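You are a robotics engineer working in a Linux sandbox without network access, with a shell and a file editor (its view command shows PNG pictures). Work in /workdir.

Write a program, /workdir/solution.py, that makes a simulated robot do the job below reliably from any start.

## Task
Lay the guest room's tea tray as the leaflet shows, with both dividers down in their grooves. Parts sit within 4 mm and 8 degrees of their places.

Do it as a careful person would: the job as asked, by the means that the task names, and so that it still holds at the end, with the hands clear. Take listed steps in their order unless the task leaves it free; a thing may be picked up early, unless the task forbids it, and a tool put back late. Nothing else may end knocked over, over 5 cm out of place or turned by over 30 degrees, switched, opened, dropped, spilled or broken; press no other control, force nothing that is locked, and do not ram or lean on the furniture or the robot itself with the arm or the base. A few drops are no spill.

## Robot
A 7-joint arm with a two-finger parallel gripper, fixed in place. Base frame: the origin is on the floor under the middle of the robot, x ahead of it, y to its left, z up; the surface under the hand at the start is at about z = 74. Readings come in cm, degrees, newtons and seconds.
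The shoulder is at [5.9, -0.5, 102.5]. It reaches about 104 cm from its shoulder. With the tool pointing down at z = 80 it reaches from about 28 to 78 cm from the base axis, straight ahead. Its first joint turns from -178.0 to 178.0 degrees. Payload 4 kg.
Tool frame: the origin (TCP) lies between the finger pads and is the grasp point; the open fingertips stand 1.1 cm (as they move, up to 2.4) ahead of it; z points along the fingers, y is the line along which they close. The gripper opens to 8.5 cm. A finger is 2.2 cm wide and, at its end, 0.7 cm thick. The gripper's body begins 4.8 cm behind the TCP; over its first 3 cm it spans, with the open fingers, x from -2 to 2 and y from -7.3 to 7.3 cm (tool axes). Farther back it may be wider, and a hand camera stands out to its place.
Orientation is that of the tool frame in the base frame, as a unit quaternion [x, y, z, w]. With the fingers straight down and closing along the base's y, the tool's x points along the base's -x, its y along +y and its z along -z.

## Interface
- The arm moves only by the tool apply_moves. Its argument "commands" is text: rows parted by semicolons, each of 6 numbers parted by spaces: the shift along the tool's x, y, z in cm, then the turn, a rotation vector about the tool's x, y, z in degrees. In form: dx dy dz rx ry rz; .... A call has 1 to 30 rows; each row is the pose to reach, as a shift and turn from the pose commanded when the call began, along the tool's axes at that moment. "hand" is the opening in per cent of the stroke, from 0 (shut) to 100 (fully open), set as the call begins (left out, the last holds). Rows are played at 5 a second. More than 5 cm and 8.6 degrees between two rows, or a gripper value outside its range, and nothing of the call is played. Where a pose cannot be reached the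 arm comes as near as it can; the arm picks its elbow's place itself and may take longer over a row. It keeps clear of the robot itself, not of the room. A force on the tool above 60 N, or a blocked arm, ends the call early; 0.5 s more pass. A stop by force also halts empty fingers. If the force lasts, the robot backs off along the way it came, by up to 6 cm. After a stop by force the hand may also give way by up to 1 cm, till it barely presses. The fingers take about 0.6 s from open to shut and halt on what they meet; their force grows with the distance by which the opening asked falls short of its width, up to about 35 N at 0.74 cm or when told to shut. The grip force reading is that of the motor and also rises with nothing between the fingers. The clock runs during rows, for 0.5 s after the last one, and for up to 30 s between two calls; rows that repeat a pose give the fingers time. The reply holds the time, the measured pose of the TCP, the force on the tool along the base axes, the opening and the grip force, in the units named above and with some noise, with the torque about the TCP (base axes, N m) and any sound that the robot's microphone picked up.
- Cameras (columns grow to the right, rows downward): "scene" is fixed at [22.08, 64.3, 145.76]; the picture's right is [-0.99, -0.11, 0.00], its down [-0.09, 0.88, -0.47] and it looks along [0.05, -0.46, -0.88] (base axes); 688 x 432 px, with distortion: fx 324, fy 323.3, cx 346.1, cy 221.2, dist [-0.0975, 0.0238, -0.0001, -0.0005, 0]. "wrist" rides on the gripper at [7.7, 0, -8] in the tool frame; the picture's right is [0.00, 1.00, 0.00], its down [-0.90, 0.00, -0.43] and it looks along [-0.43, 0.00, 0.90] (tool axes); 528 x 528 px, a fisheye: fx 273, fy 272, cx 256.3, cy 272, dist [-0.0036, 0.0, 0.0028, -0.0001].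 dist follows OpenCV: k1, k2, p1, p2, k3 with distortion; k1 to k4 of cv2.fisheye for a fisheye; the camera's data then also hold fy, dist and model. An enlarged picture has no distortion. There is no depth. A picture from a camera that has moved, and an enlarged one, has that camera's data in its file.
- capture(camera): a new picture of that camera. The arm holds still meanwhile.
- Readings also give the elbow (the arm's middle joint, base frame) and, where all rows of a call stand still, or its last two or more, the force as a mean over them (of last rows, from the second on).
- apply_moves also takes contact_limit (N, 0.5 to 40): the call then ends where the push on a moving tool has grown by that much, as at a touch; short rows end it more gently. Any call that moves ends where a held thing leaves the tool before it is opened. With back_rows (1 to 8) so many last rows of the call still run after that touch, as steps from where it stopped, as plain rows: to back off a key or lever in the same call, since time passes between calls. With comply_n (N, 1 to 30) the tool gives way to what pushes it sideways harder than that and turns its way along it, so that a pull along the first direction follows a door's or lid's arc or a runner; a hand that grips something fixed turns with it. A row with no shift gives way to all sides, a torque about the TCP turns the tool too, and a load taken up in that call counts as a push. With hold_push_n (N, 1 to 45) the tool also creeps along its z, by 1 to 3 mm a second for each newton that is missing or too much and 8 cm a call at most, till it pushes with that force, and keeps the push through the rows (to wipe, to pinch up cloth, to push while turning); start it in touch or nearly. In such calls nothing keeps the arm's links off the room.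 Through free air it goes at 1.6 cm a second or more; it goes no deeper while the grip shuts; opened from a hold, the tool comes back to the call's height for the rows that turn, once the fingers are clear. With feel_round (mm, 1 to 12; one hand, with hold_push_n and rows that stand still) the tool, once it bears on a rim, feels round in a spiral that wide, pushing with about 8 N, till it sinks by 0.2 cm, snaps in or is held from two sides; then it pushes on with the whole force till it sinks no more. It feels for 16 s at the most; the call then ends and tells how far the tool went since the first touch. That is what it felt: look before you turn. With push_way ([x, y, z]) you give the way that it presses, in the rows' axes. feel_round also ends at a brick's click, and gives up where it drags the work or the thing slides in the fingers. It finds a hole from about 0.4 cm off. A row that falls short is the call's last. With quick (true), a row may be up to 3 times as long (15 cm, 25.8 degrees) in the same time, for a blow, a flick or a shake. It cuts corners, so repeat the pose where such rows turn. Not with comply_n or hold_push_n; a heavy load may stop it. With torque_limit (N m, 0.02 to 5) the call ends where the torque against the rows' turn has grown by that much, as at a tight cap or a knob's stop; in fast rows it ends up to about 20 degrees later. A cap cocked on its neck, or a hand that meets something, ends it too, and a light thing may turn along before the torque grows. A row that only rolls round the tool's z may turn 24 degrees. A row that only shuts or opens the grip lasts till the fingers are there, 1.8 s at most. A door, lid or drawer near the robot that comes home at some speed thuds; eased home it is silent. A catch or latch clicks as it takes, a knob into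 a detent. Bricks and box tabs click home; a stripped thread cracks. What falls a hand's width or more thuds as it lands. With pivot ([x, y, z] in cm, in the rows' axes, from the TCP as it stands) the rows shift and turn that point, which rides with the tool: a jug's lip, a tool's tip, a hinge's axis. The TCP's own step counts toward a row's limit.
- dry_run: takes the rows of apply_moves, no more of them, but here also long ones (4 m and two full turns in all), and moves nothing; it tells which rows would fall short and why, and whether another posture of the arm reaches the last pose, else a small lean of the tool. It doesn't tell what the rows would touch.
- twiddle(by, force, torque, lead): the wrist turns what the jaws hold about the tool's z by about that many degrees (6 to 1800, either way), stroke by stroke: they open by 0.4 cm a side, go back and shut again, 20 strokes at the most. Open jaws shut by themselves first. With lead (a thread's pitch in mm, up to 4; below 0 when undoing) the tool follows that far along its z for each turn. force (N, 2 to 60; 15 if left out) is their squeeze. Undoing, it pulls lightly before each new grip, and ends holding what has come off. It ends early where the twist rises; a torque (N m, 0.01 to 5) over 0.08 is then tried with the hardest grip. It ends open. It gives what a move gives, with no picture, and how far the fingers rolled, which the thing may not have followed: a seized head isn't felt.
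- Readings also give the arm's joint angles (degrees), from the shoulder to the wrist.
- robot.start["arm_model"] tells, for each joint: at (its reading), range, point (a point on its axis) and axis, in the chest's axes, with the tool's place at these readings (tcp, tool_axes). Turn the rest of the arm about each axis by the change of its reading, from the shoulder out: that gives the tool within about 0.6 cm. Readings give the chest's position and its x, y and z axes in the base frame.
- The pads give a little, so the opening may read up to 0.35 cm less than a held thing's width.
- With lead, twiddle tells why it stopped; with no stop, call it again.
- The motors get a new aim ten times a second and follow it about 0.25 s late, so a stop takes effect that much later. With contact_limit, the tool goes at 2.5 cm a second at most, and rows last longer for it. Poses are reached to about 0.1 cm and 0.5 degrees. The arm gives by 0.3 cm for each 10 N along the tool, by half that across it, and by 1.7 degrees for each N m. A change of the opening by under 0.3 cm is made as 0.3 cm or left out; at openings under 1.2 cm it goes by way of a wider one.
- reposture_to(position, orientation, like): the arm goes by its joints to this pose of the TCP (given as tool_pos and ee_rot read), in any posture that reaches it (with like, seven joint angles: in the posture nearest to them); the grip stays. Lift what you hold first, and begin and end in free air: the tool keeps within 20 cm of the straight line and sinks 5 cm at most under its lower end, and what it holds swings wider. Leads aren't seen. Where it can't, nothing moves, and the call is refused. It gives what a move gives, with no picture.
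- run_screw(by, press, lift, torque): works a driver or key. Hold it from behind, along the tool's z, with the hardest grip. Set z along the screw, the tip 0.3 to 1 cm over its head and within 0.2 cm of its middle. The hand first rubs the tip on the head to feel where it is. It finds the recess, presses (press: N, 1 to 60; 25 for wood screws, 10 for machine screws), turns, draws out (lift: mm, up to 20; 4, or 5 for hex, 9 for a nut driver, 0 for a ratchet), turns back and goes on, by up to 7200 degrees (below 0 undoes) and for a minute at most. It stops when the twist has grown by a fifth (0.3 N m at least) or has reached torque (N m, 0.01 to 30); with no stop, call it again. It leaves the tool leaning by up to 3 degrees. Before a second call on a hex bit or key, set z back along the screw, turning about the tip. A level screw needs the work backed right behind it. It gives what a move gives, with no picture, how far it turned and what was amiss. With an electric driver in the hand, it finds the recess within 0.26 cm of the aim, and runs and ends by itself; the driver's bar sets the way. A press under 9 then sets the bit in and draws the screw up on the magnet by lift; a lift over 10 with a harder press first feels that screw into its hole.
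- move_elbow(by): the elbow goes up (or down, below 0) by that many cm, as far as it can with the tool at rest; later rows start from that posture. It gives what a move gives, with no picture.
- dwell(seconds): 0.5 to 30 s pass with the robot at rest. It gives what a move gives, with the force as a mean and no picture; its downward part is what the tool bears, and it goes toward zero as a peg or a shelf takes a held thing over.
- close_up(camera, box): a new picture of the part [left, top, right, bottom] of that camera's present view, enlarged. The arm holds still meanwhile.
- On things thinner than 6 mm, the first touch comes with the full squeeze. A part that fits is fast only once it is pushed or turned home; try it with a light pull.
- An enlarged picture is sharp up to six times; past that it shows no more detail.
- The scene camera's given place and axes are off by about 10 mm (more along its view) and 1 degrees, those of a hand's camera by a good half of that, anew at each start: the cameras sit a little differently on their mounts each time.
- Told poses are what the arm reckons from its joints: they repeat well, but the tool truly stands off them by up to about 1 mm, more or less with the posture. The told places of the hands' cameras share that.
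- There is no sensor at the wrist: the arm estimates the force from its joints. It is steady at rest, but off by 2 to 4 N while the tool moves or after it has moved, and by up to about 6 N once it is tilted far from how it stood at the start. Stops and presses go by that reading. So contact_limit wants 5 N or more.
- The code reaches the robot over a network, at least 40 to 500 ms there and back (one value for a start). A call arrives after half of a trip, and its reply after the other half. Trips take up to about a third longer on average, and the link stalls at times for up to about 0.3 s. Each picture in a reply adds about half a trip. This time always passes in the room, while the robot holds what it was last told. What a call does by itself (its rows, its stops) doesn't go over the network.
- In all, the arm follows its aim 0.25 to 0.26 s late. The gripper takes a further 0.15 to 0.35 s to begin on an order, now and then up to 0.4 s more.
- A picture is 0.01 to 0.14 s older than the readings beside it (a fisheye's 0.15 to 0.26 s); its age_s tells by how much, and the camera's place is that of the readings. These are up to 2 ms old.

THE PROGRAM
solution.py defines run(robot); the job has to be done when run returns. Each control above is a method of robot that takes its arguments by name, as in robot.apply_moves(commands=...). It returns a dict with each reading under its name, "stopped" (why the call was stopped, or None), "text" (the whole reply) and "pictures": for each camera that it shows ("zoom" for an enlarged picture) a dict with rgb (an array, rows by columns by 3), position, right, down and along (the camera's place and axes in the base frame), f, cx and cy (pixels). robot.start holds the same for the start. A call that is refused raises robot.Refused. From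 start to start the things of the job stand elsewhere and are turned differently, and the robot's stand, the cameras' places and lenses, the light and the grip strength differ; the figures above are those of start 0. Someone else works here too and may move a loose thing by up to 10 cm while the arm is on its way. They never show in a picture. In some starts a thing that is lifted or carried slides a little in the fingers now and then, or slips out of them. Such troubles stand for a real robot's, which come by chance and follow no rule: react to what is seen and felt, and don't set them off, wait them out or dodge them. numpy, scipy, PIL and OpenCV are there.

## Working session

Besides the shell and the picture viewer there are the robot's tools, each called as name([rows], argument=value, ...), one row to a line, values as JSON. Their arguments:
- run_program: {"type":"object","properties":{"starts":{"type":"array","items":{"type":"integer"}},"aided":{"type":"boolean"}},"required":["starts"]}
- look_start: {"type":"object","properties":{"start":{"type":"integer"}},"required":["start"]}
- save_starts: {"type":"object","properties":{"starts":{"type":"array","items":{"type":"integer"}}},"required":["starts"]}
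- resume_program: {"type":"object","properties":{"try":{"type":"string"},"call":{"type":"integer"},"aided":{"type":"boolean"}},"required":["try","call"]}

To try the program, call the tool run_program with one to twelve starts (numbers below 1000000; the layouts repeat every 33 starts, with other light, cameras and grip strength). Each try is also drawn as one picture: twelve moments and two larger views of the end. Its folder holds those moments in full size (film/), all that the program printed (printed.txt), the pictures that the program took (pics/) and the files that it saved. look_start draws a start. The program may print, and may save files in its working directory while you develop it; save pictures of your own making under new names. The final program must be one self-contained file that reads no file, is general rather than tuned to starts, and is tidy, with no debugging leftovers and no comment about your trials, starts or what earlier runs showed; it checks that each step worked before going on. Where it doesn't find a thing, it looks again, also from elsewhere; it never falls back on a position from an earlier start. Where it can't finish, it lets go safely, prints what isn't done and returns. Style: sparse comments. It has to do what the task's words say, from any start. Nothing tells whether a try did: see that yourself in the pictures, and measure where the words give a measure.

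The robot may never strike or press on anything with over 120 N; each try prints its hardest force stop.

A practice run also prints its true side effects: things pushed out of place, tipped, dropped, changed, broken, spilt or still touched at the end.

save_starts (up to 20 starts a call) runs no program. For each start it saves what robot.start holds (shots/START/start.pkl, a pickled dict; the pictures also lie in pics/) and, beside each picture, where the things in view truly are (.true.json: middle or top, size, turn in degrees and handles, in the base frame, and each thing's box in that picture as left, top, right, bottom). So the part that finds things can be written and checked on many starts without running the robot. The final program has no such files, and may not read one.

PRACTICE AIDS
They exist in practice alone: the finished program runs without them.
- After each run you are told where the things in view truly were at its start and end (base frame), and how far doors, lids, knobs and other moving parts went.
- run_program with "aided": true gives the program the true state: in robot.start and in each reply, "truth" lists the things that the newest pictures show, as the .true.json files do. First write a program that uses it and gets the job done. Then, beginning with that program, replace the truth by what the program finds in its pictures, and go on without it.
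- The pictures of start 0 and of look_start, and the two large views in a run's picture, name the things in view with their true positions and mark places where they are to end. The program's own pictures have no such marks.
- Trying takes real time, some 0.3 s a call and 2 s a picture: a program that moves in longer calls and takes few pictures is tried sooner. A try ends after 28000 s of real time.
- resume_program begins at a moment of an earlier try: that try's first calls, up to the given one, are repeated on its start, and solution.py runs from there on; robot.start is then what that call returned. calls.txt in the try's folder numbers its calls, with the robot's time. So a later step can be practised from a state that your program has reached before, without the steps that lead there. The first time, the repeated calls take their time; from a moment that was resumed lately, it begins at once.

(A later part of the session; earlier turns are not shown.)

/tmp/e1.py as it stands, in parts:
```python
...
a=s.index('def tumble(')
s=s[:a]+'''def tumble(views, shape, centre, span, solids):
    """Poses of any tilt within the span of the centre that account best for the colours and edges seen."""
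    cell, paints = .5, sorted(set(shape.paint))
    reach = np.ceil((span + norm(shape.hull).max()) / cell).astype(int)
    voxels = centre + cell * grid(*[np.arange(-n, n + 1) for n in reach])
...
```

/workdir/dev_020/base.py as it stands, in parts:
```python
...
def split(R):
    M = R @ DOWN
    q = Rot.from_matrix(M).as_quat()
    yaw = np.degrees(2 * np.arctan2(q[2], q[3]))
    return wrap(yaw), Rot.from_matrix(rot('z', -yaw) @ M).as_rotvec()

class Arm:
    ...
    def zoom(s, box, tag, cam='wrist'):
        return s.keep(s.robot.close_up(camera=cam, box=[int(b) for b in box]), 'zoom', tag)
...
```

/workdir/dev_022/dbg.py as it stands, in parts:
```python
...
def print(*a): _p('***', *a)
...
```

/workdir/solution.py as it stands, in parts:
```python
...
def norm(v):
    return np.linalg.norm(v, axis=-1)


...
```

```bash
cd /workdir; md5sum solution.py runs/022_start23/solution.py; ls runs | tail -8
mkdir -p ends; cat > ends/022.txt <<'E'
23: divider middle [61.0, 33.3, 79.4], turned -45.0 degrees; small cup middle [43.5, 35.9, 79.2], turned 135.0 degrees; milk pot middle [50.5, 43.9, 77.0], turned -121.0 degrees; biscuit carton middle [49.9, 29.2, 76.8], turned 45.0 degrees; divider middle [57.4, 37.0, 79.4], turned -45.0 degrees; small cup middle [60.1, 19.5, 79.2], turned -45.0 degrees; milk pot middle [68.0, 26.5, 77.0], turned -137.0 degrees; biscuit carton middle [53.2, 25.9, 76.8], turned -135.0 degrees; tea stick carton middle [55.5, 38.8, 81.3], turned -45.0 degrees; coffee stick carton middle [59.3, 35.2, 81.3], turned 135.0 degrees; sugar stick carton middle [62.9, 31.5, 81.3], turned -45.0 degrees; tea tray middle [55.2, 31.1, 77.4], turned -45.0 degrees
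24: divider middle [54.0, 33.4, 79.4], turned -45.0 degrees; small cup middle [36.5, 36.0, 79.2], turned 135.0 degrees; milk pot middle [43.4, 43.9, 77.0], turned 110.0 degrees; biscuit carton middle [42.8, 29.3, 76.8], turned -135.0 degrees; divider middle [50.4, 37.1, 79.4], turned -45.0 degrees; small cup middle [53.0, 19.5, 79.2], turned -45.0 degrees; milk pot middle [61.0, 26.4, 77.0], turned -127.0 degrees; biscuit carton middle [46.3, 25.8, 76.8], turned 45.0 degrees; tea stick carton middle [48.6, 38.8, 81.3], turned 135.0 degrees; coffee stick carton middle [52.1, 35.2, 81.3], turned -45.0 degrees; sugar stick carton middle [55.8, 31.5, 81.3], turned -45.0 degrees; tea tray middle [48.1, 31.1, 77.4], turned -45.0 degrees
25: divider middle [53.9, 40.4, 79.4], turned -44.0 degrees; small cup middle [36.5, 43.0, 79.2], turned 135.0 degrees; milk pot middle [43.4, 51.0, 77.0], turned 130.0 degrees; biscuit carton middle [42.8, 36.4, 76.8], turned 45.0 degrees; divider middle [50.4, 44.2, 79.4], turned -45.0 degrees; small cup middle [52.8, 26.6, 79.2], turned -45.0 degrees; milk pot middle [60.9, 33.5, 77.0], turned 154.0 degrees; biscuit carton middle [46.2, 33.0, 76.8], turned -135.0 degrees; tea stick carton middle [48.4, 46.1, 81.3], turned -45.0 degrees; coffee stick carton middle [52.1, 42.4, 81.3], turned 135.0 degrees; sugar stick carton middle [55.9, 38.6, 81.3], turned -45.0 degrees; tea tray middle [48.1, 38.2, 77.4], turned -45.0 degrees
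26: divider middle [54.0, 40.4, 79.4], turned -45.0 degrees; small cup middle [36.6, 43.0, 79.2], turned 135.0 degrees; milk pot middle [43.5, 51.0, 77.0], turned -50.0 degrees; biscuit carton middle [42.9, 36.5, 76.8], turned 44.0 degrees; divider middle [50.4, 44.2, 79.4], turned -45.0 degrees; small cup middle [52.9, 26.5, 79.2], turned -45.0 degrees; milk pot middle [60.9, 33.5, 77.0], turned 37.0 degrees; biscuit carton middle [46.2, 33.0, 76.8], turned 44.0 degrees; tea stick carton middle [48.5, 45.9, 81.3], turned 135.0 degrees; coffee stick carton middle [52.2, 42.3, 81.3], turned 135.0 degrees; sugar stick carton middle [55.8, 38.6, 81.3], turned -44.0 degrees; tea tray middle [48.1, 38.2, 77.4], turned -45.0 degrees
27: divider middle [54.1, 33.4, 79.4], turned -45.0 degrees; small cup middle [36.4, 36.0, 79.2], turned 135.0 degrees; milk pot middle [43.4, 44.0, 77.0], turned 67.0 degrees; biscuit carton middle [42.9, 29.3, 76.8], turned 45.0 degrees; divider middle [50.4, 37.1, 79.4], turned -45.0 degrees; small cup middle [53.0, 19.5, 79.2], turned -45.0 degrees; milk pot middle [60.9, 26.5, 77.0], turned -30.0 degrees; biscuit carton middle [46.3, 25.9, 76.8], turned -135.0 degrees; tea stick carton middle [48.5, 38.9, 81.3], turned 135.0 degrees; coffee stick carton middle [52.2, 35.3, 81.3], turned 134.0 degrees; sugar stick carton middle [55.9, 31.5, 81.3], turned -45.0 degrees; tea tray middle [48.1, 31.1, 77.4], turned -45.0 degrees
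E
cat > dev/verify.py <<'E'
import re,sys,numpy as np
# name, x, y (tray frame), z, heading, period
S=[('divider',-2.6,5.8,79.4,0,180),('divider',2.6,5.8,79.4,0,180),('tea stick carton',-5.2,5.8,81.3,0,180),('coffee stick carton',0,5.8,81.3,0,180),('sugar stick carton',5.2,5.8,81.3,0,180),
('milk pot',-12.4,5.8,77,0,0),('milk pot',12.4,5.8,77,0,0),('biscuit carton',-2.4,-5,76.8,90,180),('biscuit carton',2.4,-5,76.8,90,180),('small cup',-11.6,-4.8,79.2,180,360),('small cup',11.6,-4.8,79.2,0,360)]
for f in sys.argv[1:]:
  for l in open(f):
    k,l=l.split(':',1)
    T=[(n.strip(),np.array(eval(p)),float(a)) for n,p,a in re.findall(r'([a-z ]+) middle (\[.*?\]), turned (\S+) deg',l)]
    _,c,h=next(t for t in T if t[0]=='tea tray'); a=np.radians(h); R=np.array([[np.cos(a),np.sin(a)],[-np.sin(a),np.cos(a)]]); out=[]
    for n,x,y,z,hd,per in S:
        d,dz,da=min((np.linalg.norm(R@(p-c)[:2]-[x,y]),abs(p[2]-z),abs((t-h-hd+per/2)%per-per/2) if per else 0) for m,p,t in T if m==n); out.append((d,dz,da,n))
    w=max(out); print(k,'worst shift %.1f mm (%s), height %.1f mm, turn %.0f deg'%(10*w[0],w[3],10*max(o[1] for o in out),max(o[2] for o in out)))
E
python3 dev/verify.py ends/022.txt
```

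```text
44925198487ddc249519c7e928c4cfbe  solution.py
44925198487ddc249519c7e928c4cfbe  runs/022_start23/solution.py
020_start88
021_start106
021_start88
022_start23
022_start24
022_start25
022_start26
022_start27
23 worst shift 1.6 mm (biscuit carton), height 0.0 mm, turn 0 deg
24 worst shift 1.1 mm (tea stick carton), height 0.0 mm, turn 0 deg
25 worst shift 1.7 mm (tea stick carton), height 0.0 mm, turn 1 deg
26 worst shift 1.4 mm (biscuit carton), height 0.0 mm, turn 1 deg
27 worst shift 1.4 mm (small cup), height 0.0 mm, turn 1 deg
```

View /workdir/runs/022_start26/film.png

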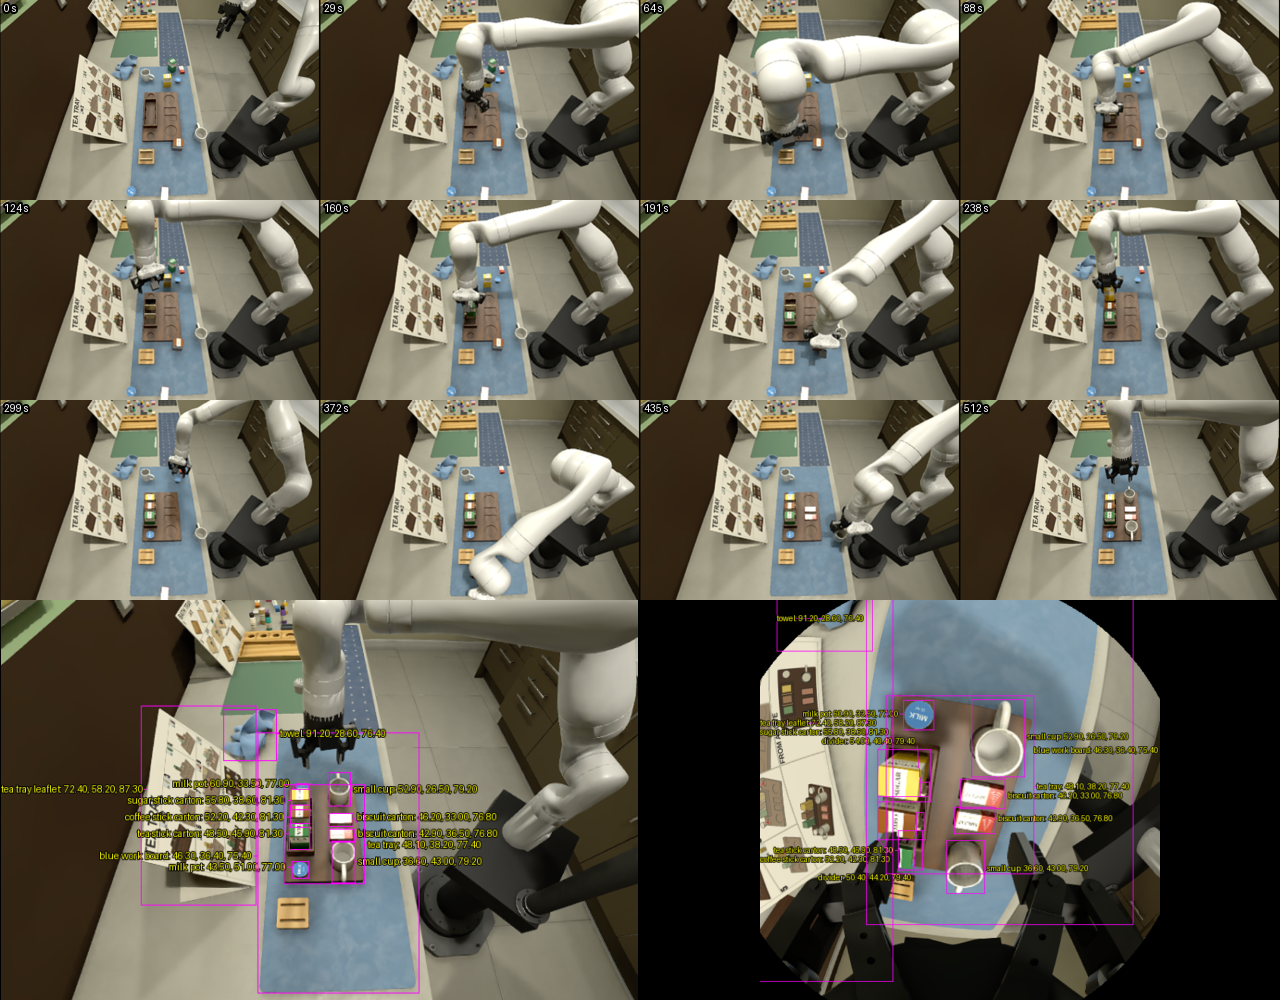

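View /workdir/runs/022_start27/film.png

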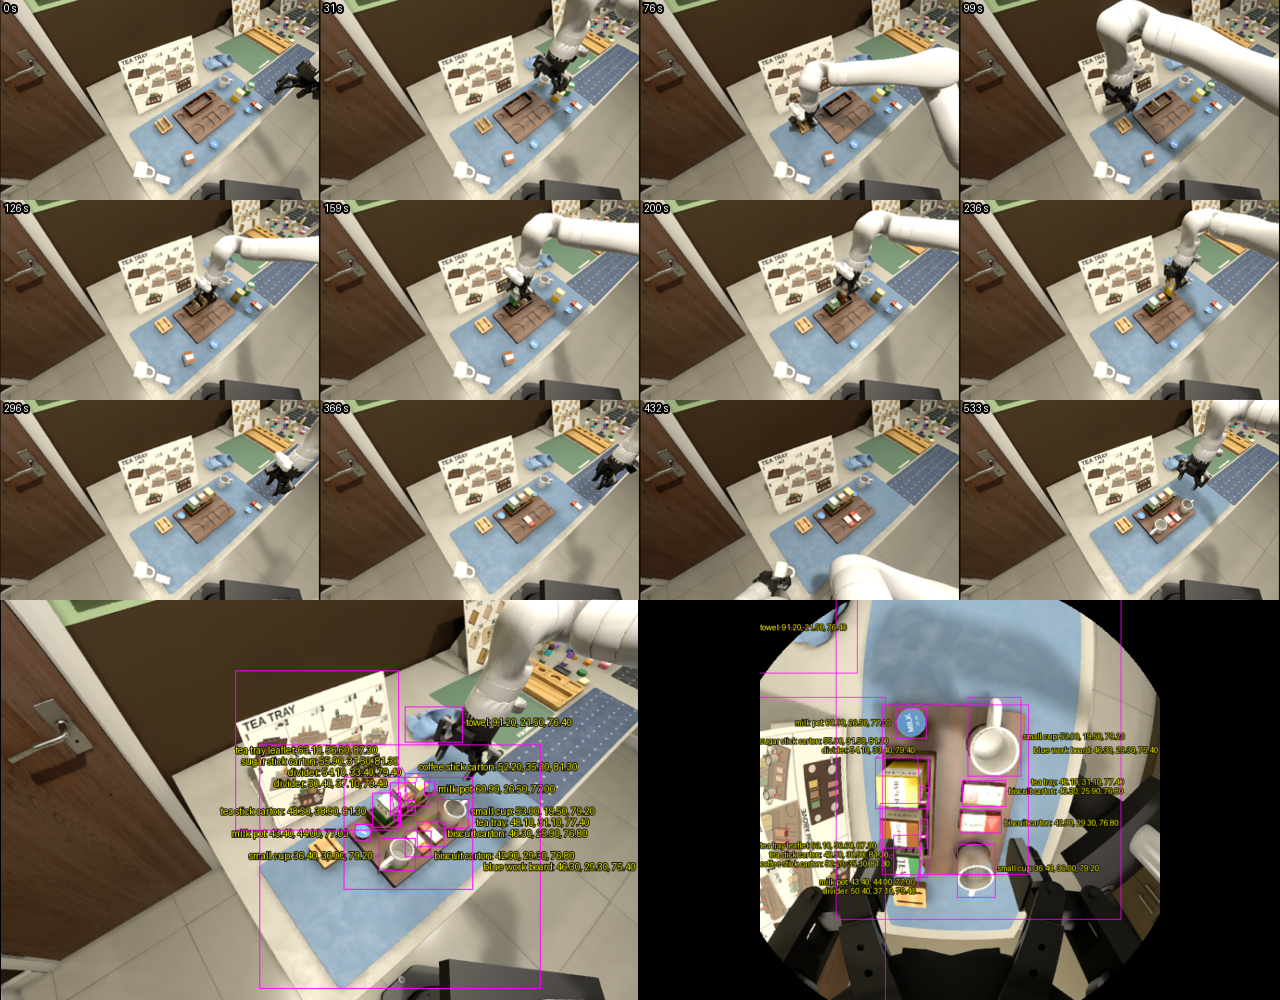

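run_program(starts=[28,29,30,31,32])

```text
start 28: the program ran to its end; ended at 475 s after 251 calls; force stops 0; side effects: none; picture: runs/023_start28/film.png
truly, at the start (base frame, cm): divider middle [36.2, 53.6, 78.0], turned -45.0 degrees; small cup middle [19.1, 36.2, 78.1], turned -131.0 degrees; milk pot middle [20.7, 50.4, 76.2], turned 139.0 degrees; biscuit carton middle [29.6, 63.0, 75.8], turned -154.0 degrees; divider middle [38.7, 51.1, 78.0], turned -45.0 degrees; small cup middle [69.5, 20.7, 78.1], turned 32.0 degrees; milk pot middle [76.3, 14.8, 76.2], turned -179.0 degrees; biscuit carton middle [60.1, -4.9, 75.8], turned 25.0 degrees; tea stick carton middle [70.3, 5.2, 79.3], turned -98.0 degrees; coffee stick carton middle [27.8, 40.8, 79.3], turned -92.0 degrees; sugar stick carton middle [64.0, 13.1, 79.3], turned 10.0 degrees; blue work board middle [46.3, 29.3, 75.4], turned -45.0 degrees; tea tray middle [48.1, 31.1, 77.4], turned -45.0 degrees
truly, at the end (base frame, cm): divider middle [54.0, 33.4, 79.4], turned -45.0 degrees; small cup middle [36.5, 36.0, 79.2], turned 134.0 degrees; milk pot middle [43.4, 43.9, 77.0], turned 160.0 degrees; biscuit carton middle [42.9, 29.3, 76.8], turned -136.0 degrees; divider middle [50.4, 37.1, 79.4], turned -45.0 degrees; small cup middle [53.0, 19.4, 79.2], turned -45.0 degrees; milk pot middle [60.9, 26.5, 77.0], turned -163.0 degrees; biscuit carton middle [46.3, 25.9, 76.8], turned 45.0 degrees; tea stick carton middle [48.5, 38.9, 81.3], turned -45.0 degrees; coffee stick carton middle [52.2, 35.3, 81.3], turned -45.0 degrees; sugar stick carton middle [55.8, 31.6, 81.3], turned -45.0 degrees; tea tray middle [48.1, 31.1, 77.4], turned -45.0 degrees; blue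 work board middle [46.3, 29.3, 75.4], turned -45.0 degrees; tea tray leaflet middle [67.6, 56.7, 87.3], turned -30.0 degrees; towel middle [91.2, 21.5, 76.4], its own corners [[95.6, 31.7, 74.3], [100.6, 21.5, 74.3], [92.8, 9.2, 76.9], [85.1, 29.5, 74.5]], 24% lying open
left milk pot: the milk pot was not caught
The tray is laid.

start 29: the program ran to its end; ended at 465 s after 251 calls; force stops 0; side effects: none; picture: runs/023_start29/film.png
truly, at the start (base frame, cm): divider middle [29.1, 53.6, 78.0], turned -45.0 degrees; small cup middle [15.3, 45.4, 78.1], turned 179.0 degrees; milk pot middle [38.8, 52.7, 76.2], turned -148.0 degrees; biscuit carton middle [1.0, 47.4, 75.6], turned -162.0 degrees; divider middle [31.7, 51.1, 78.0], turned -45.0 degrees; small cup middle [58.9, 16.6, 78.1], turned 110.0 degrees; milk pot middle [46.3, 6.7, 76.2], turned -45.0 degrees; biscuit carton middle [58.4, 1.1, 75.8], turned -15.0 degrees; tea stick carton middle [62.2, 7.8, 79.3], turned -49.0 degrees; coffee stick carton middle [24.1, 49.4, 79.3], turned 38.0 degrees; sugar stick carton middle [52.6, 8.6, 79.3], turned 76.0 degrees; tea tray middle [41.0, 31.1, 77.4], turned -45.0 degrees; blue work board middle [39.2, 29.3, 75.4], turned -45.0 degrees; tea tray leaflet middle [53.1, 60.5, 87.3], turned -39.0 degrees
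truly, at the end (base frame, cm): divider middle [47.0, 33.4, 79.4], turned -45.0 degrees; small cup middle [29.3, 35.9, 79.2], turned 135.0 degrees; milk pot middle [36.4, 44.0, 77.0], turned -155.0 degrees; biscuit carton middle [35.8, 29.3, 76.8], turned -135.0 degrees; divider middle [43.2, 37.0, 79.4], turned -45.0 degrees; small cup middle [45.9, 19.5, 79.2], turned -45.0 degrees; milk pot middle [53.9, 26.3, 77.0], turned -26.0 degrees; biscuit carton middle [39.2, 25.9, 76.8], turned 45.0 degrees; tea stick carton middle [41.4, 38.9, 81.3], turned -45.0 degrees; coffee stick carton middle [45.0, 35.2, 81.3], turned -45.0 degrees; sugar stick carton middle [48.8, 31.6, 81.3], turned 135.0 degrees; tea tray middle [41.0, 31.1, 77.4], turned -45.0 degrees; blue work board middle [39.2, 29.3, 75.4], turned -45.0 degrees; tea tray leaflet middle [53.1, 60.5, 87.3], turned -39.0 degrees; towel middle [84.2, 21.5, 76.4], its own corners [[88.5, 31.7, 74.3], [93.5, 21.5, 74.3], [85.7, 9.2, 76.9], [78.0, 29.5, 74.5]], 24% lying open
right milk pot: the milk pot was not caught
The tray is laid.

start 30: the program ran to its end; ended at 466 s after 236 calls; force stops 0; side effects: none; picture: runs/023_start30/film.png
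truly, at the start (base frame, cm): divider middle [22.1, 60.7, 78.0], turned -45.0 degrees; small cup middle [10.7, 35.6, 78.1], turned 179.0 degrees; milk pot middle [16.5, 64.1, 76.2], turned 83.0 degrees; biscuit carton middle [2.8, 56.1, 75.8], turned 151.0 degrees; divider middle [24.6, 58.1, 78.0], turned -45.0 degrees; small cup middle [63.1, 20.7, 78.1], turned 44.0 degrees; milk pot middle [55.0, 26.9, 76.2], turned 164.0 degrees; biscuit carton middle [48.6, 9.5, 75.8], turned 156.0 degrees; tea stick carton middle [52.5, 15.2, 79.3], turned -100.0 degrees; coffee stick carton middle [15.9, 52.3, 79.3], turned -6.0 degrees; sugar stick carton middle [38.7, 13.1, 79.3], turned 9.0 degrees; blue work board middle [32.2, 36.4, 75.4], turned -45.0 degrees; tea tray middle [33.9, 38.2, 77.4], turned -45.0 degrees
truly, at the end (base frame, cm): divider middle [39.9, 40.5, 79.4], turned -45.0 degrees; small cup middle [22.3, 43.0, 79.2], turned 136.0 degrees; milk pot middle [29.3, 51.0, 77.0], turned 59.0 degrees; biscuit carton middle [28.7, 36.3, 76.8], turned 46.0 degrees; divider middle [36.2, 44.2, 79.4], turned -45.0 degrees; small cup middle [38.8, 26.5, 79.2], turned -44.0 degrees; milk pot middle [46.9, 33.5, 77.0], turned -179.0 degrees; biscuit carton middle [32.1, 33.0, 76.8], turned -135.0 degrees; tea stick carton middle [34.4, 46.0, 81.3], turned -45.0 degrees; coffee stick carton middle [38.0, 42.3, 81.3], turned -45.0 degrees; sugar stick carton middle [41.7, 38.6, 81.3], turned -45.0 degrees; tea tray middle [33.9, 38.2, 77.4], turned -45.0 degrees; blue work board middle [32.2, 36.4, 75.4], turned -45.0 degrees; tea tray leaflet middle [60.2, 57.2, 87.3], turned -45.0 degrees; towel middle [77.1, 28.6, 76.4], its own corners [[81.5, 38.7, 74.3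], [86.4, 28.6, 74.3], [78.7, 16.3, 76.9], [70.9, 36.6, 74.5]], 24% lying open
The tray is laid.

start 31: the program ran to its end; ended at 530 s after 269 calls; force stops 0; side effects: none; picture: runs/023_start31/film.png
truly, at the start (base frame, cm): divider middle [46.8, 57.1, 78.0], turned -45.0 degrees; small cup middle [29.3, 37.2, 78.1], turned -58.0 degrees; milk pot middle [23.8, 50.1, 76.2], turned 126.0 degrees; biscuit carton middle [42.5, 47.4, 75.8], turned -168.0 degrees; divider middle [49.4, 54.6, 78.0], turned -45.0 degrees; small cup middle [90.6, 17.7, 78.1], turned -20.0 degrees; milk pot middle [62.9, 8.2, 76.2], turned 72.0 degrees; biscuit carton middle [71.0, 8.9, 75.8], turned 139.0 degrees; tea stick carton middle [76.8, 3.5, 79.3], turned -14.0 degrees; coffee stick carton middle [38.5, 64.1, 79.3], turned 85.0 degrees; sugar stick carton middle [78.1, 20.5, 79.3], turned -88.0 degrees
truly, at the end (base frame, cm): divider middle [64.7, 36.9, 79.4], turned -45.0 degrees; small cup middle [47.0, 39.5, 79.2], turned 136.0 degrees; milk pot middle [54.0, 47.5, 77.0], turned 102.0 degrees; biscuit carton middle [53.5, 32.8, 76.8], turned -135.0 degrees; divider middle [61.0, 40.7, 79.4], turned -45.0 degrees; small cup middle [63.6, 23.0, 79.2], turned -46.0 degrees; milk pot middle [71.5, 30.0, 77.0], turned 89.0 degrees; biscuit carton middle [56.8, 29.4, 76.8], turned -135.0 degrees; tea stick carton middle [59.1, 42.4, 81.3], turned -45.0 degrees; coffee stick carton middle [62.7, 38.9, 81.3], turned 136.0 degrees; sugar stick carton middle [66.5, 35.1, 81.3], turned -45.0 degrees; tea tray middle [58.7, 34.6, 77.4], turned -45.0 degrees; blue work board middle [56.9, 32.9, 75.4], turned -45.0 degrees; tea tray leaflet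 middle [69.9, 62.8, 87.3], turned -50.0 degrees; towel middle [101.8, 25.0, 76.4], its own corners [[106.2, 35.2, 74.3], [111.2, 25.0, 74.3], [103.4, 12.7, 76.9], [95.7, 33.0, 74.5]], 24% lying open
right milk pot: the milk pot was not caught
The tray is laid.

start 32: the program ran to its end; ended at 484 s after 254 calls; force stops 0; side effects: none; picture: runs/023_start32/film.png
truly, at the start (base frame, cm): divider middle [36.2, 53.6, 78.0], turned -45.0 degrees; small cup middle [9.7, 55.3, 76.1], turned -109.0 degrees; milk pot middle [24.8, 49.4, 76.2], turned 23.0 degrees; biscuit carton middle [26.7, 26.6, 75.8], turned -36.0 degrees; divider middle [38.7, 51.1, 78.0], turned -45.0 degrees; small cup middle [76.6, 13.7, 78.1], turned -127.0 degrees; milk pot middle [54.1, 1.6, 76.2], turned 3.0 degrees; biscuit carton middle [63.2, -2.5, 75.8], turned -160.0 degrees; tea stick carton middle [69.3, 5.1, 79.3], turned 7.0 degrees; coffee stick carton middle [28.4, 54.3, 79.3], turned 39.0 degrees; sugar stick carton middle [64.0, 11.7, 79.3], turned -6.0 degrees; tea tray middle [48.1, 31.1, 77.4], turned -45.0 degrees; blue work board middle [46.3, 29.3, 75.4], turned -45.0 degrees
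truly, at the end (base frame, cm): divider middle [54.0, 33.3, 79.4], turned -45.0 degrees; small cup middle [36.5, 36.0, 79.2], turned 135.0 degrees; milk pot middle [43.4, 43.9, 77.0], turned -4.0 degrees; biscuit carton middle [42.8, 29.3, 76.8], turned -134.0 degrees; divider middle [50.4, 37.1, 79.4], turned -46.0 degrees; small cup middle [53.0, 19.6, 79.2], turned -45.0 degrees; milk pot middle [60.9, 26.3, 77.0], turned 20.0 degrees; biscuit carton middle [46.3, 25.9, 76.8], turned -135.0 degrees; tea stick carton middle [48.5, 38.8, 81.3], turned -45.0 degrees; coffee stick carton middle [52.1, 35.2, 81.3], turned -45.0 degrees; sugar stick carton middle [55.9, 31.5, 81.3], turned -45.0 degrees; tea tray middle [48.1, 31.1, 77.4], turned -45.0 degrees; blue work board middle [46.3, 29.3, 75.4], turned -45.0 degrees; tea tray leaflet middle [66.7, 57.1, 87.3], turned -44.0 degrees; towel middle [91.2, 21.5, 76.4], its own corners [[95.6, 31.7, 74.3], [100.6, 21.5, 74.3], [92.8, 9.2, 76.9], [85.1, 29.5, 74.5]], 24% lying open
The tray is laid.
```

```bash
cd /workdir; cat > ends/023.txt <<'E'
28: divider middle [54.0, 33.4, 79.4], turned -45.0 degrees; small cup middle [36.5, 36.0, 79.2], turned 134.0 degrees; milk pot middle [43.4, 43.9, 77.0], turned 160.0 degrees; biscuit carton middle [42.9, 29.3, 76.8], turned -136.0 degrees; divider middle [50.4, 37.1, 79.4], turned -45.0 degrees; small cup middle [53.0, 19.4, 79.2], turned -45.0 degrees; milk pot middle [60.9, 26.5, 77.0], turned -163.0 degrees; biscuit carton middle [46.3, 25.9, 76.8], turned 45.0 degrees; tea stick carton middle [48.5, 38.9, 81.3], turned -45.0 degrees; coffee stick carton middle [52.2, 35.3, 81.3], turned -45.0 degrees; sugar stick carton middle [55.8, 31.6, 81.3], turned -45.0 degrees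; tea tray middle [48.1, 31.1, 77.4], turned -45.0 degrees
29: divider middle [47.0, 33.4, 79.4], turned -45.0 degrees; small cup middle [29.3, 35.9, 79.2], turned 135.0 degrees; milk pot middle [36.4, 44.0, 77.0], turned -155.0 degrees; biscuit carton middle [35.8, 29.3, 76.8], turned -135.0 degrees; divider middle [43.2, 37.0, 79.4], turned -45.0 degrees; small cup middle [45.9, 19.5, 79.2], turned -45.0 degrees; milk pot middle [53.9, 26.3, 77.0], turned -26.0 degrees; biscuit carton middle [39.2, 25.9, 76.8], turned 45.0 degrees; tea stick carton middle [41.4, 38.9, 81.3], turned -45.0 degrees; coffee stick carton middle [45.0, 35.2, 81.3], turned -45.0 degrees; sugar stick carton middle [48.8, 31.6, 81.3], turned 135.0 degrees; tea tray middle [41.0, 31.1, 77.4], turned -45.0 degrees
30: divider middle [39.9, 40.5, 79.4], turned -45.0 degrees; small cup middle [22.3, 43.0, 79.2], turned 136.0 degrees; milk pot middle [29.3, 51.0, 77.0], turned 59.0 degrees; biscuit carton middle [28.7, 36.3, 76.8], turned 46.0 degrees; divider middle [36.2, 44.2, 79.4], turned -45.0 degrees; small cup middle [38.8, 26.5, 79.2], turned -44.0 degrees; milk pot middle [46.9, 33.5, 77.0], turned -179.0 degrees; biscuit carton middle [32.1, 33.0, 76.8], turned -135.0 degrees; tea stick carton middle [34.4, 46.0, 81.3], turned -45.0 degrees; coffee stick carton middle [38.0, 42.3, 81.3], turned -45.0 degrees; sugar stick carton middle [41.7, 38.6, 81.3], turned -45.0 degrees; tea tray middle [33.9, 38.2, 77.4], turned -45.0 degrees
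31: divider middle [64.7, 36.9, 79.4], turned -45.0 degrees; small cup middle [47.0, 39.5, 79.2], turned 136.0 degrees; milk pot middle [54.0, 47.5, 77.0], turned 102.0 degrees; biscuit carton middle [53.5, 32.8, 76.8], turned -135.0 degrees; divider middle [61.0, 40.7, 79.4], turned -45.0 degrees; small cup middle [63.6, 23.0, 79.2], turned -46.0 degrees; milk pot middle [71.5, 30.0, 77.0], turned 89.0 degrees; biscuit carton middle [56.8, 29.4, 76.8], turned -135.0 degrees; tea stick carton middle [59.1, 42.4, 81.3], turned -45.0 degrees; coffee stick carton middle [62.7, 38.9, 81.3], turned 136.0 degrees; sugar stick carton middle [66.5, 35.1, 81.3], turned -45.0 degrees; tea tray middle [58.7, 34.6, 77.4], turned -45.0 degrees
32: divider middle [54.0, 33.3, 79.4], turned -45.0 degrees; small cup middle [36.5, 36.0, 79.2], turned 135.0 degrees; milk pot middle [43.4, 43.9, 77.0], turned -4.0 degrees; biscuit carton middle [42.8, 29.3, 76.8], turned -134.0 degrees; divider middle [50.4, 37.1, 79.4], turned -46.0 degrees; small cup middle [53.0, 19.6, 79.2], turned -45.0 degrees; milk pot middle [60.9, 26.3, 77.0], turned 20.0 degrees; biscuit carton middle [46.3, 25.9, 76.8], turned -135.0 degrees; tea stick carton middle [48.5, 38.8, 81.3], turned -45.0 degrees; coffee stick carton middle [52.1, 35.2, 81.3], turned -45.0 degrees; sugar stick carton middle [55.9, 31.5, 81.3], turned -45.0 degrees; tea tray middle [48.1, 31.1, 77.4], turned -45.0 degrees
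E
python3 dev/verify.py ends/023.txt; md5sum solution.py runs/023_start32/solution.py; head -12 runs/023_start28/calls.txt | cut -c1-200; grep -c . runs/02[23]_*/calls.txt; grep -il -E 'thud|heard' runs/02[23]_*/calls.txt
python3 - <<'E'
import cv2,glob,numpy as np
ims=[]
for d in sorted(glob.glob('runs/022_*')+glob.glob('runs/023_*')):
    f=sorted(glob.glob(d+'/pics/*zoom.png'))[-2]
    ims.append(cv2.putText(cv2.resize(cv2.imread(f),(384,384),interpolation=cv2.INTER_AREA),d[9:],(5,20),0,.7,(0,255,255),2))
cv2.imwrite('/tmp/a.png',np.vstack([np.hstack(ims[i:i+5]) for i in range(0,len(ims),5)]))
rows=[]
for s in (28,29,31):
    fs=sorted(glob.glob(f'runs/023_start{s}/pics/*zoom.png'))[36:60]
    ims=[cv2.putText(cv2.resize(cv2.imread(f),(160,160),interpolation=cv2.INTER_AREA),f'{s}:'+f.split('/')[-1][:3],(3,14),0,.5,(0,255,255),1) for f in fs]
    rows+=[np.hstack(ims[:12]),np.hstack(ims[12:])]
cv2.imwrite('/tmp/b.png',np.vstack(rows))
E
```

```text
28 worst shift 1.4 mm (small cup), height 0.0 mm, turn 1 deg
29 worst shift 1.4 mm (milk pot), height 0.0 mm, turn 0 deg
30 worst shift 1.4 mm (small cup), height 0.0 mm, turn 1 deg
31 worst shift 2.2 mm (coffee stick carton), height 0.0 mm, turn 1 deg
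32 worst shift 1.5 mm (milk pot), height 0.0 mm, turn 1 deg
44925198487ddc249519c7e928c4cfbe  solution.py
44925198487ddc249519c7e928c4cfbe  runs/023_start32/solution.py
1 0.1 s close_up
2 3.0 s apply_moves
3 3.1 s close_up
4 6.8 s apply_moves
5 6.9 s close_up
6 10.0 s apply_moves
7 10.1 s close_up
8 13.0 s apply_moves
9 13.1 s close_up
10 16.9 s apply_moves
11 17.0 s close_up
12 23.1 s apply_moves
runs/022_start23/calls.txt:243
runs/022_start24/calls.txt:236
runs/022_start25/calls.txt:239
runs/022_start26/calls.txt:264
runs/022_start27/calls.txt:258
runs/023_start28/calls.txt:251
runs/023_start29/calls.txt:251
runs/023_start30/calls.txt:236
runs/023_start31/calls.txt:269
runs/023_start32/calls.txt:254
```

View /tmp/a.png

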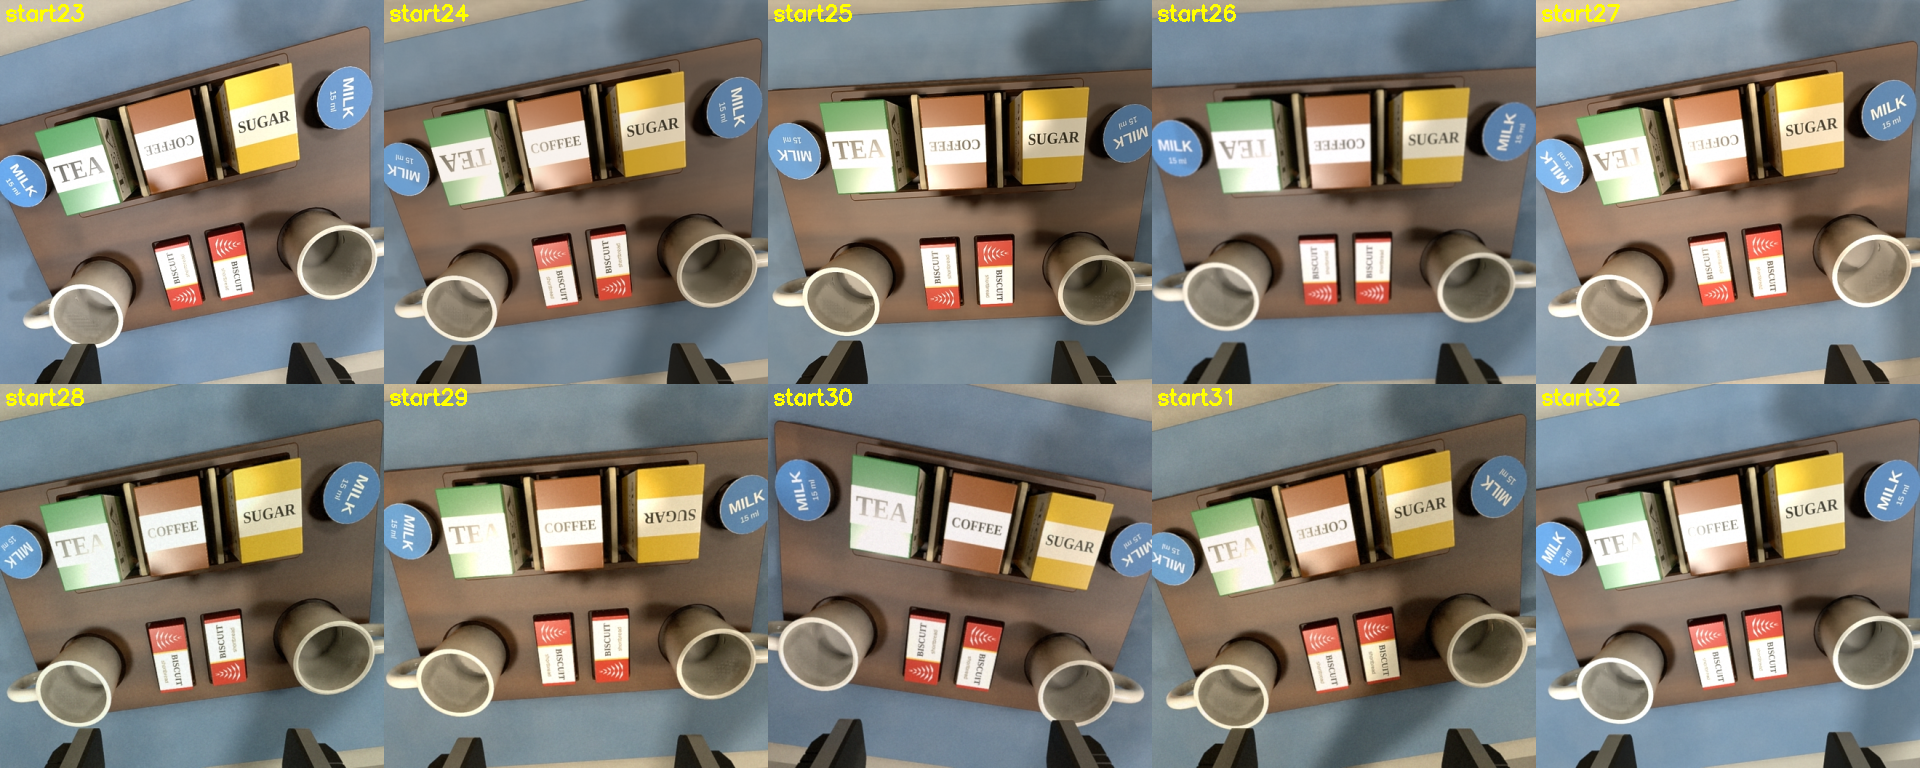

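View /tmp/b.png

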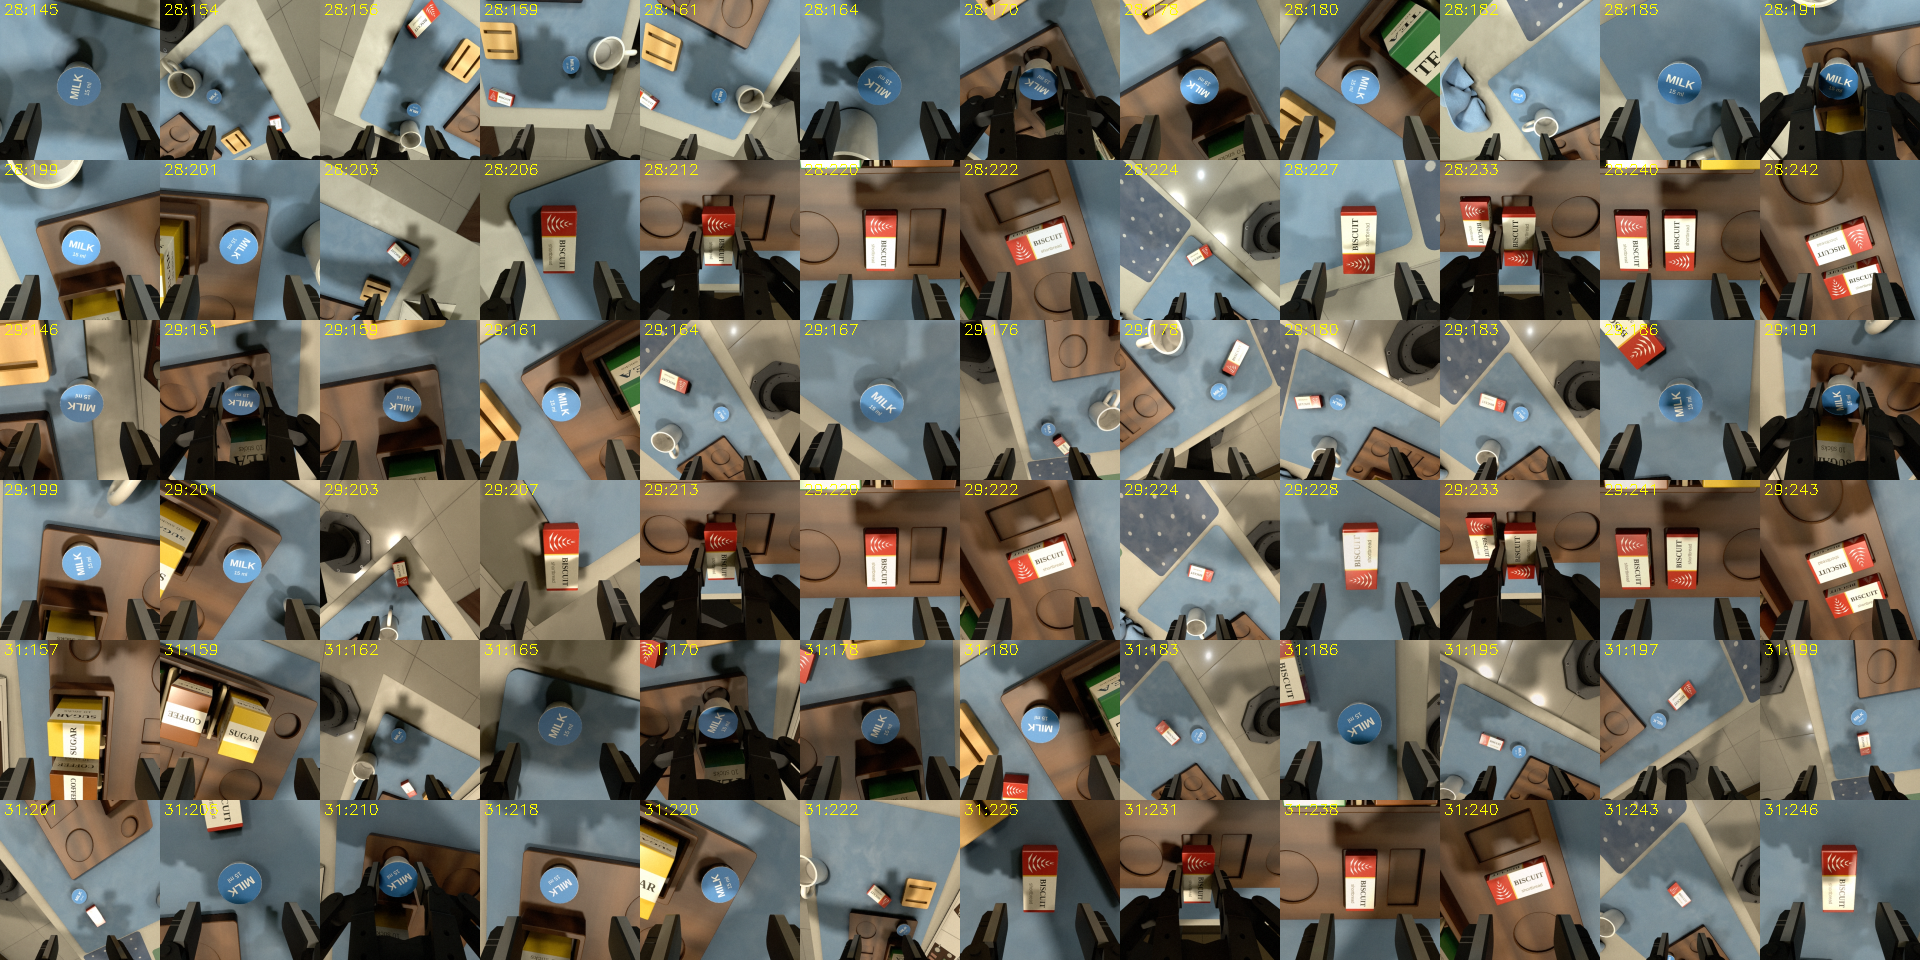

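```bash
cd /workdir; python3 - <<'E'
import cv2,glob,numpy as np
fs=sorted(glob.glob('runs/023_start31/pics/*zoom.png'))[7:39]
ims=[cv2.putText(cv2.resize(cv2.imread(f),(240,240),interpolation=cv2.INTER_AREA),f.split('/')[-1][:3],(3,16),0,.6,(0,255,255),2) for f in fs]
cv2.imwrite('/tmp/a.png',np.vstack([np.hstack(ims[i:i+8]) for i in range(0,32,8)]))
E
cp solution.py dev_022/solution_final.py; tail -16 solution.py
```

```text
                reviewed = slot is None
            except Trouble as trouble:
                print(f'{slot.name if slot else "last look"}: {trouble}')
                self.hands.let_go()


def run(robot):
    job = Job(robot)
    try:
        job.do()
    except Exception as error:
        print(f'Stopped: {error}')
        with contextlib.suppress(Trouble):
            job.hands.let_go()
    missing = job.room.missing()
    print('Not done: ' + ', '.join(slot.name for slot in missing) if missing else 'The tray is laid.')
```

View /tmp/a.png

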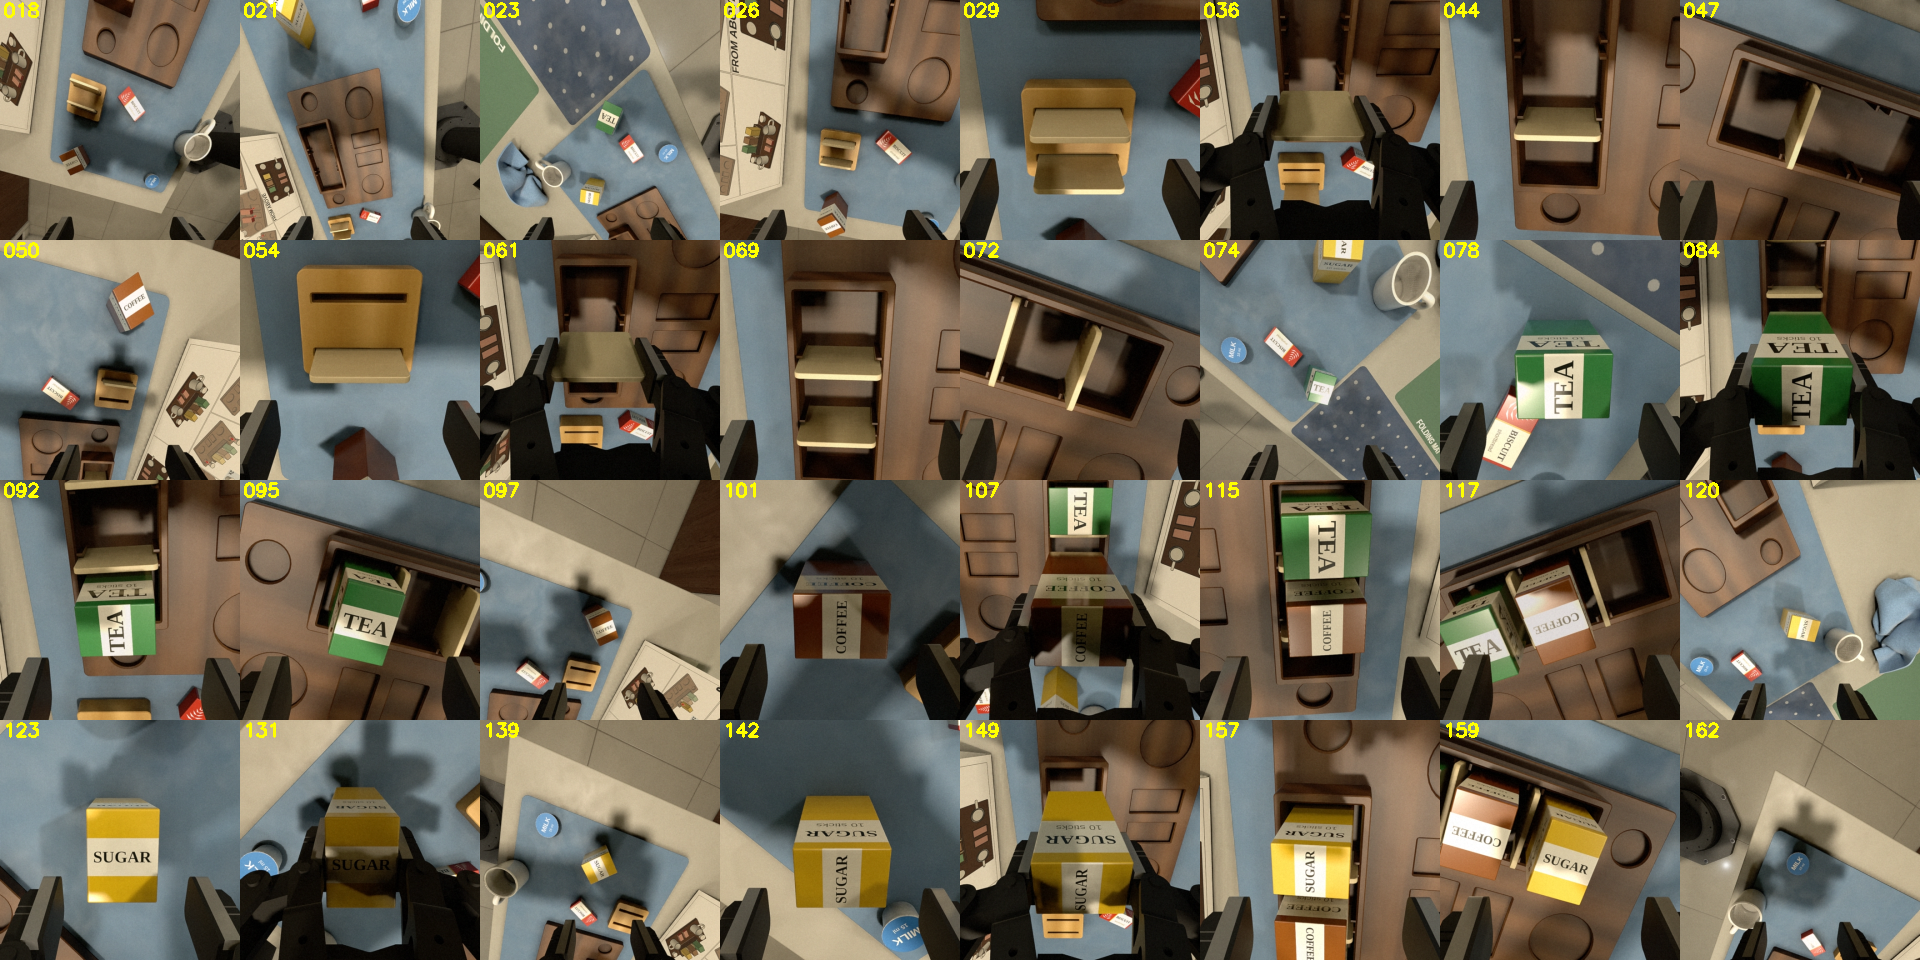

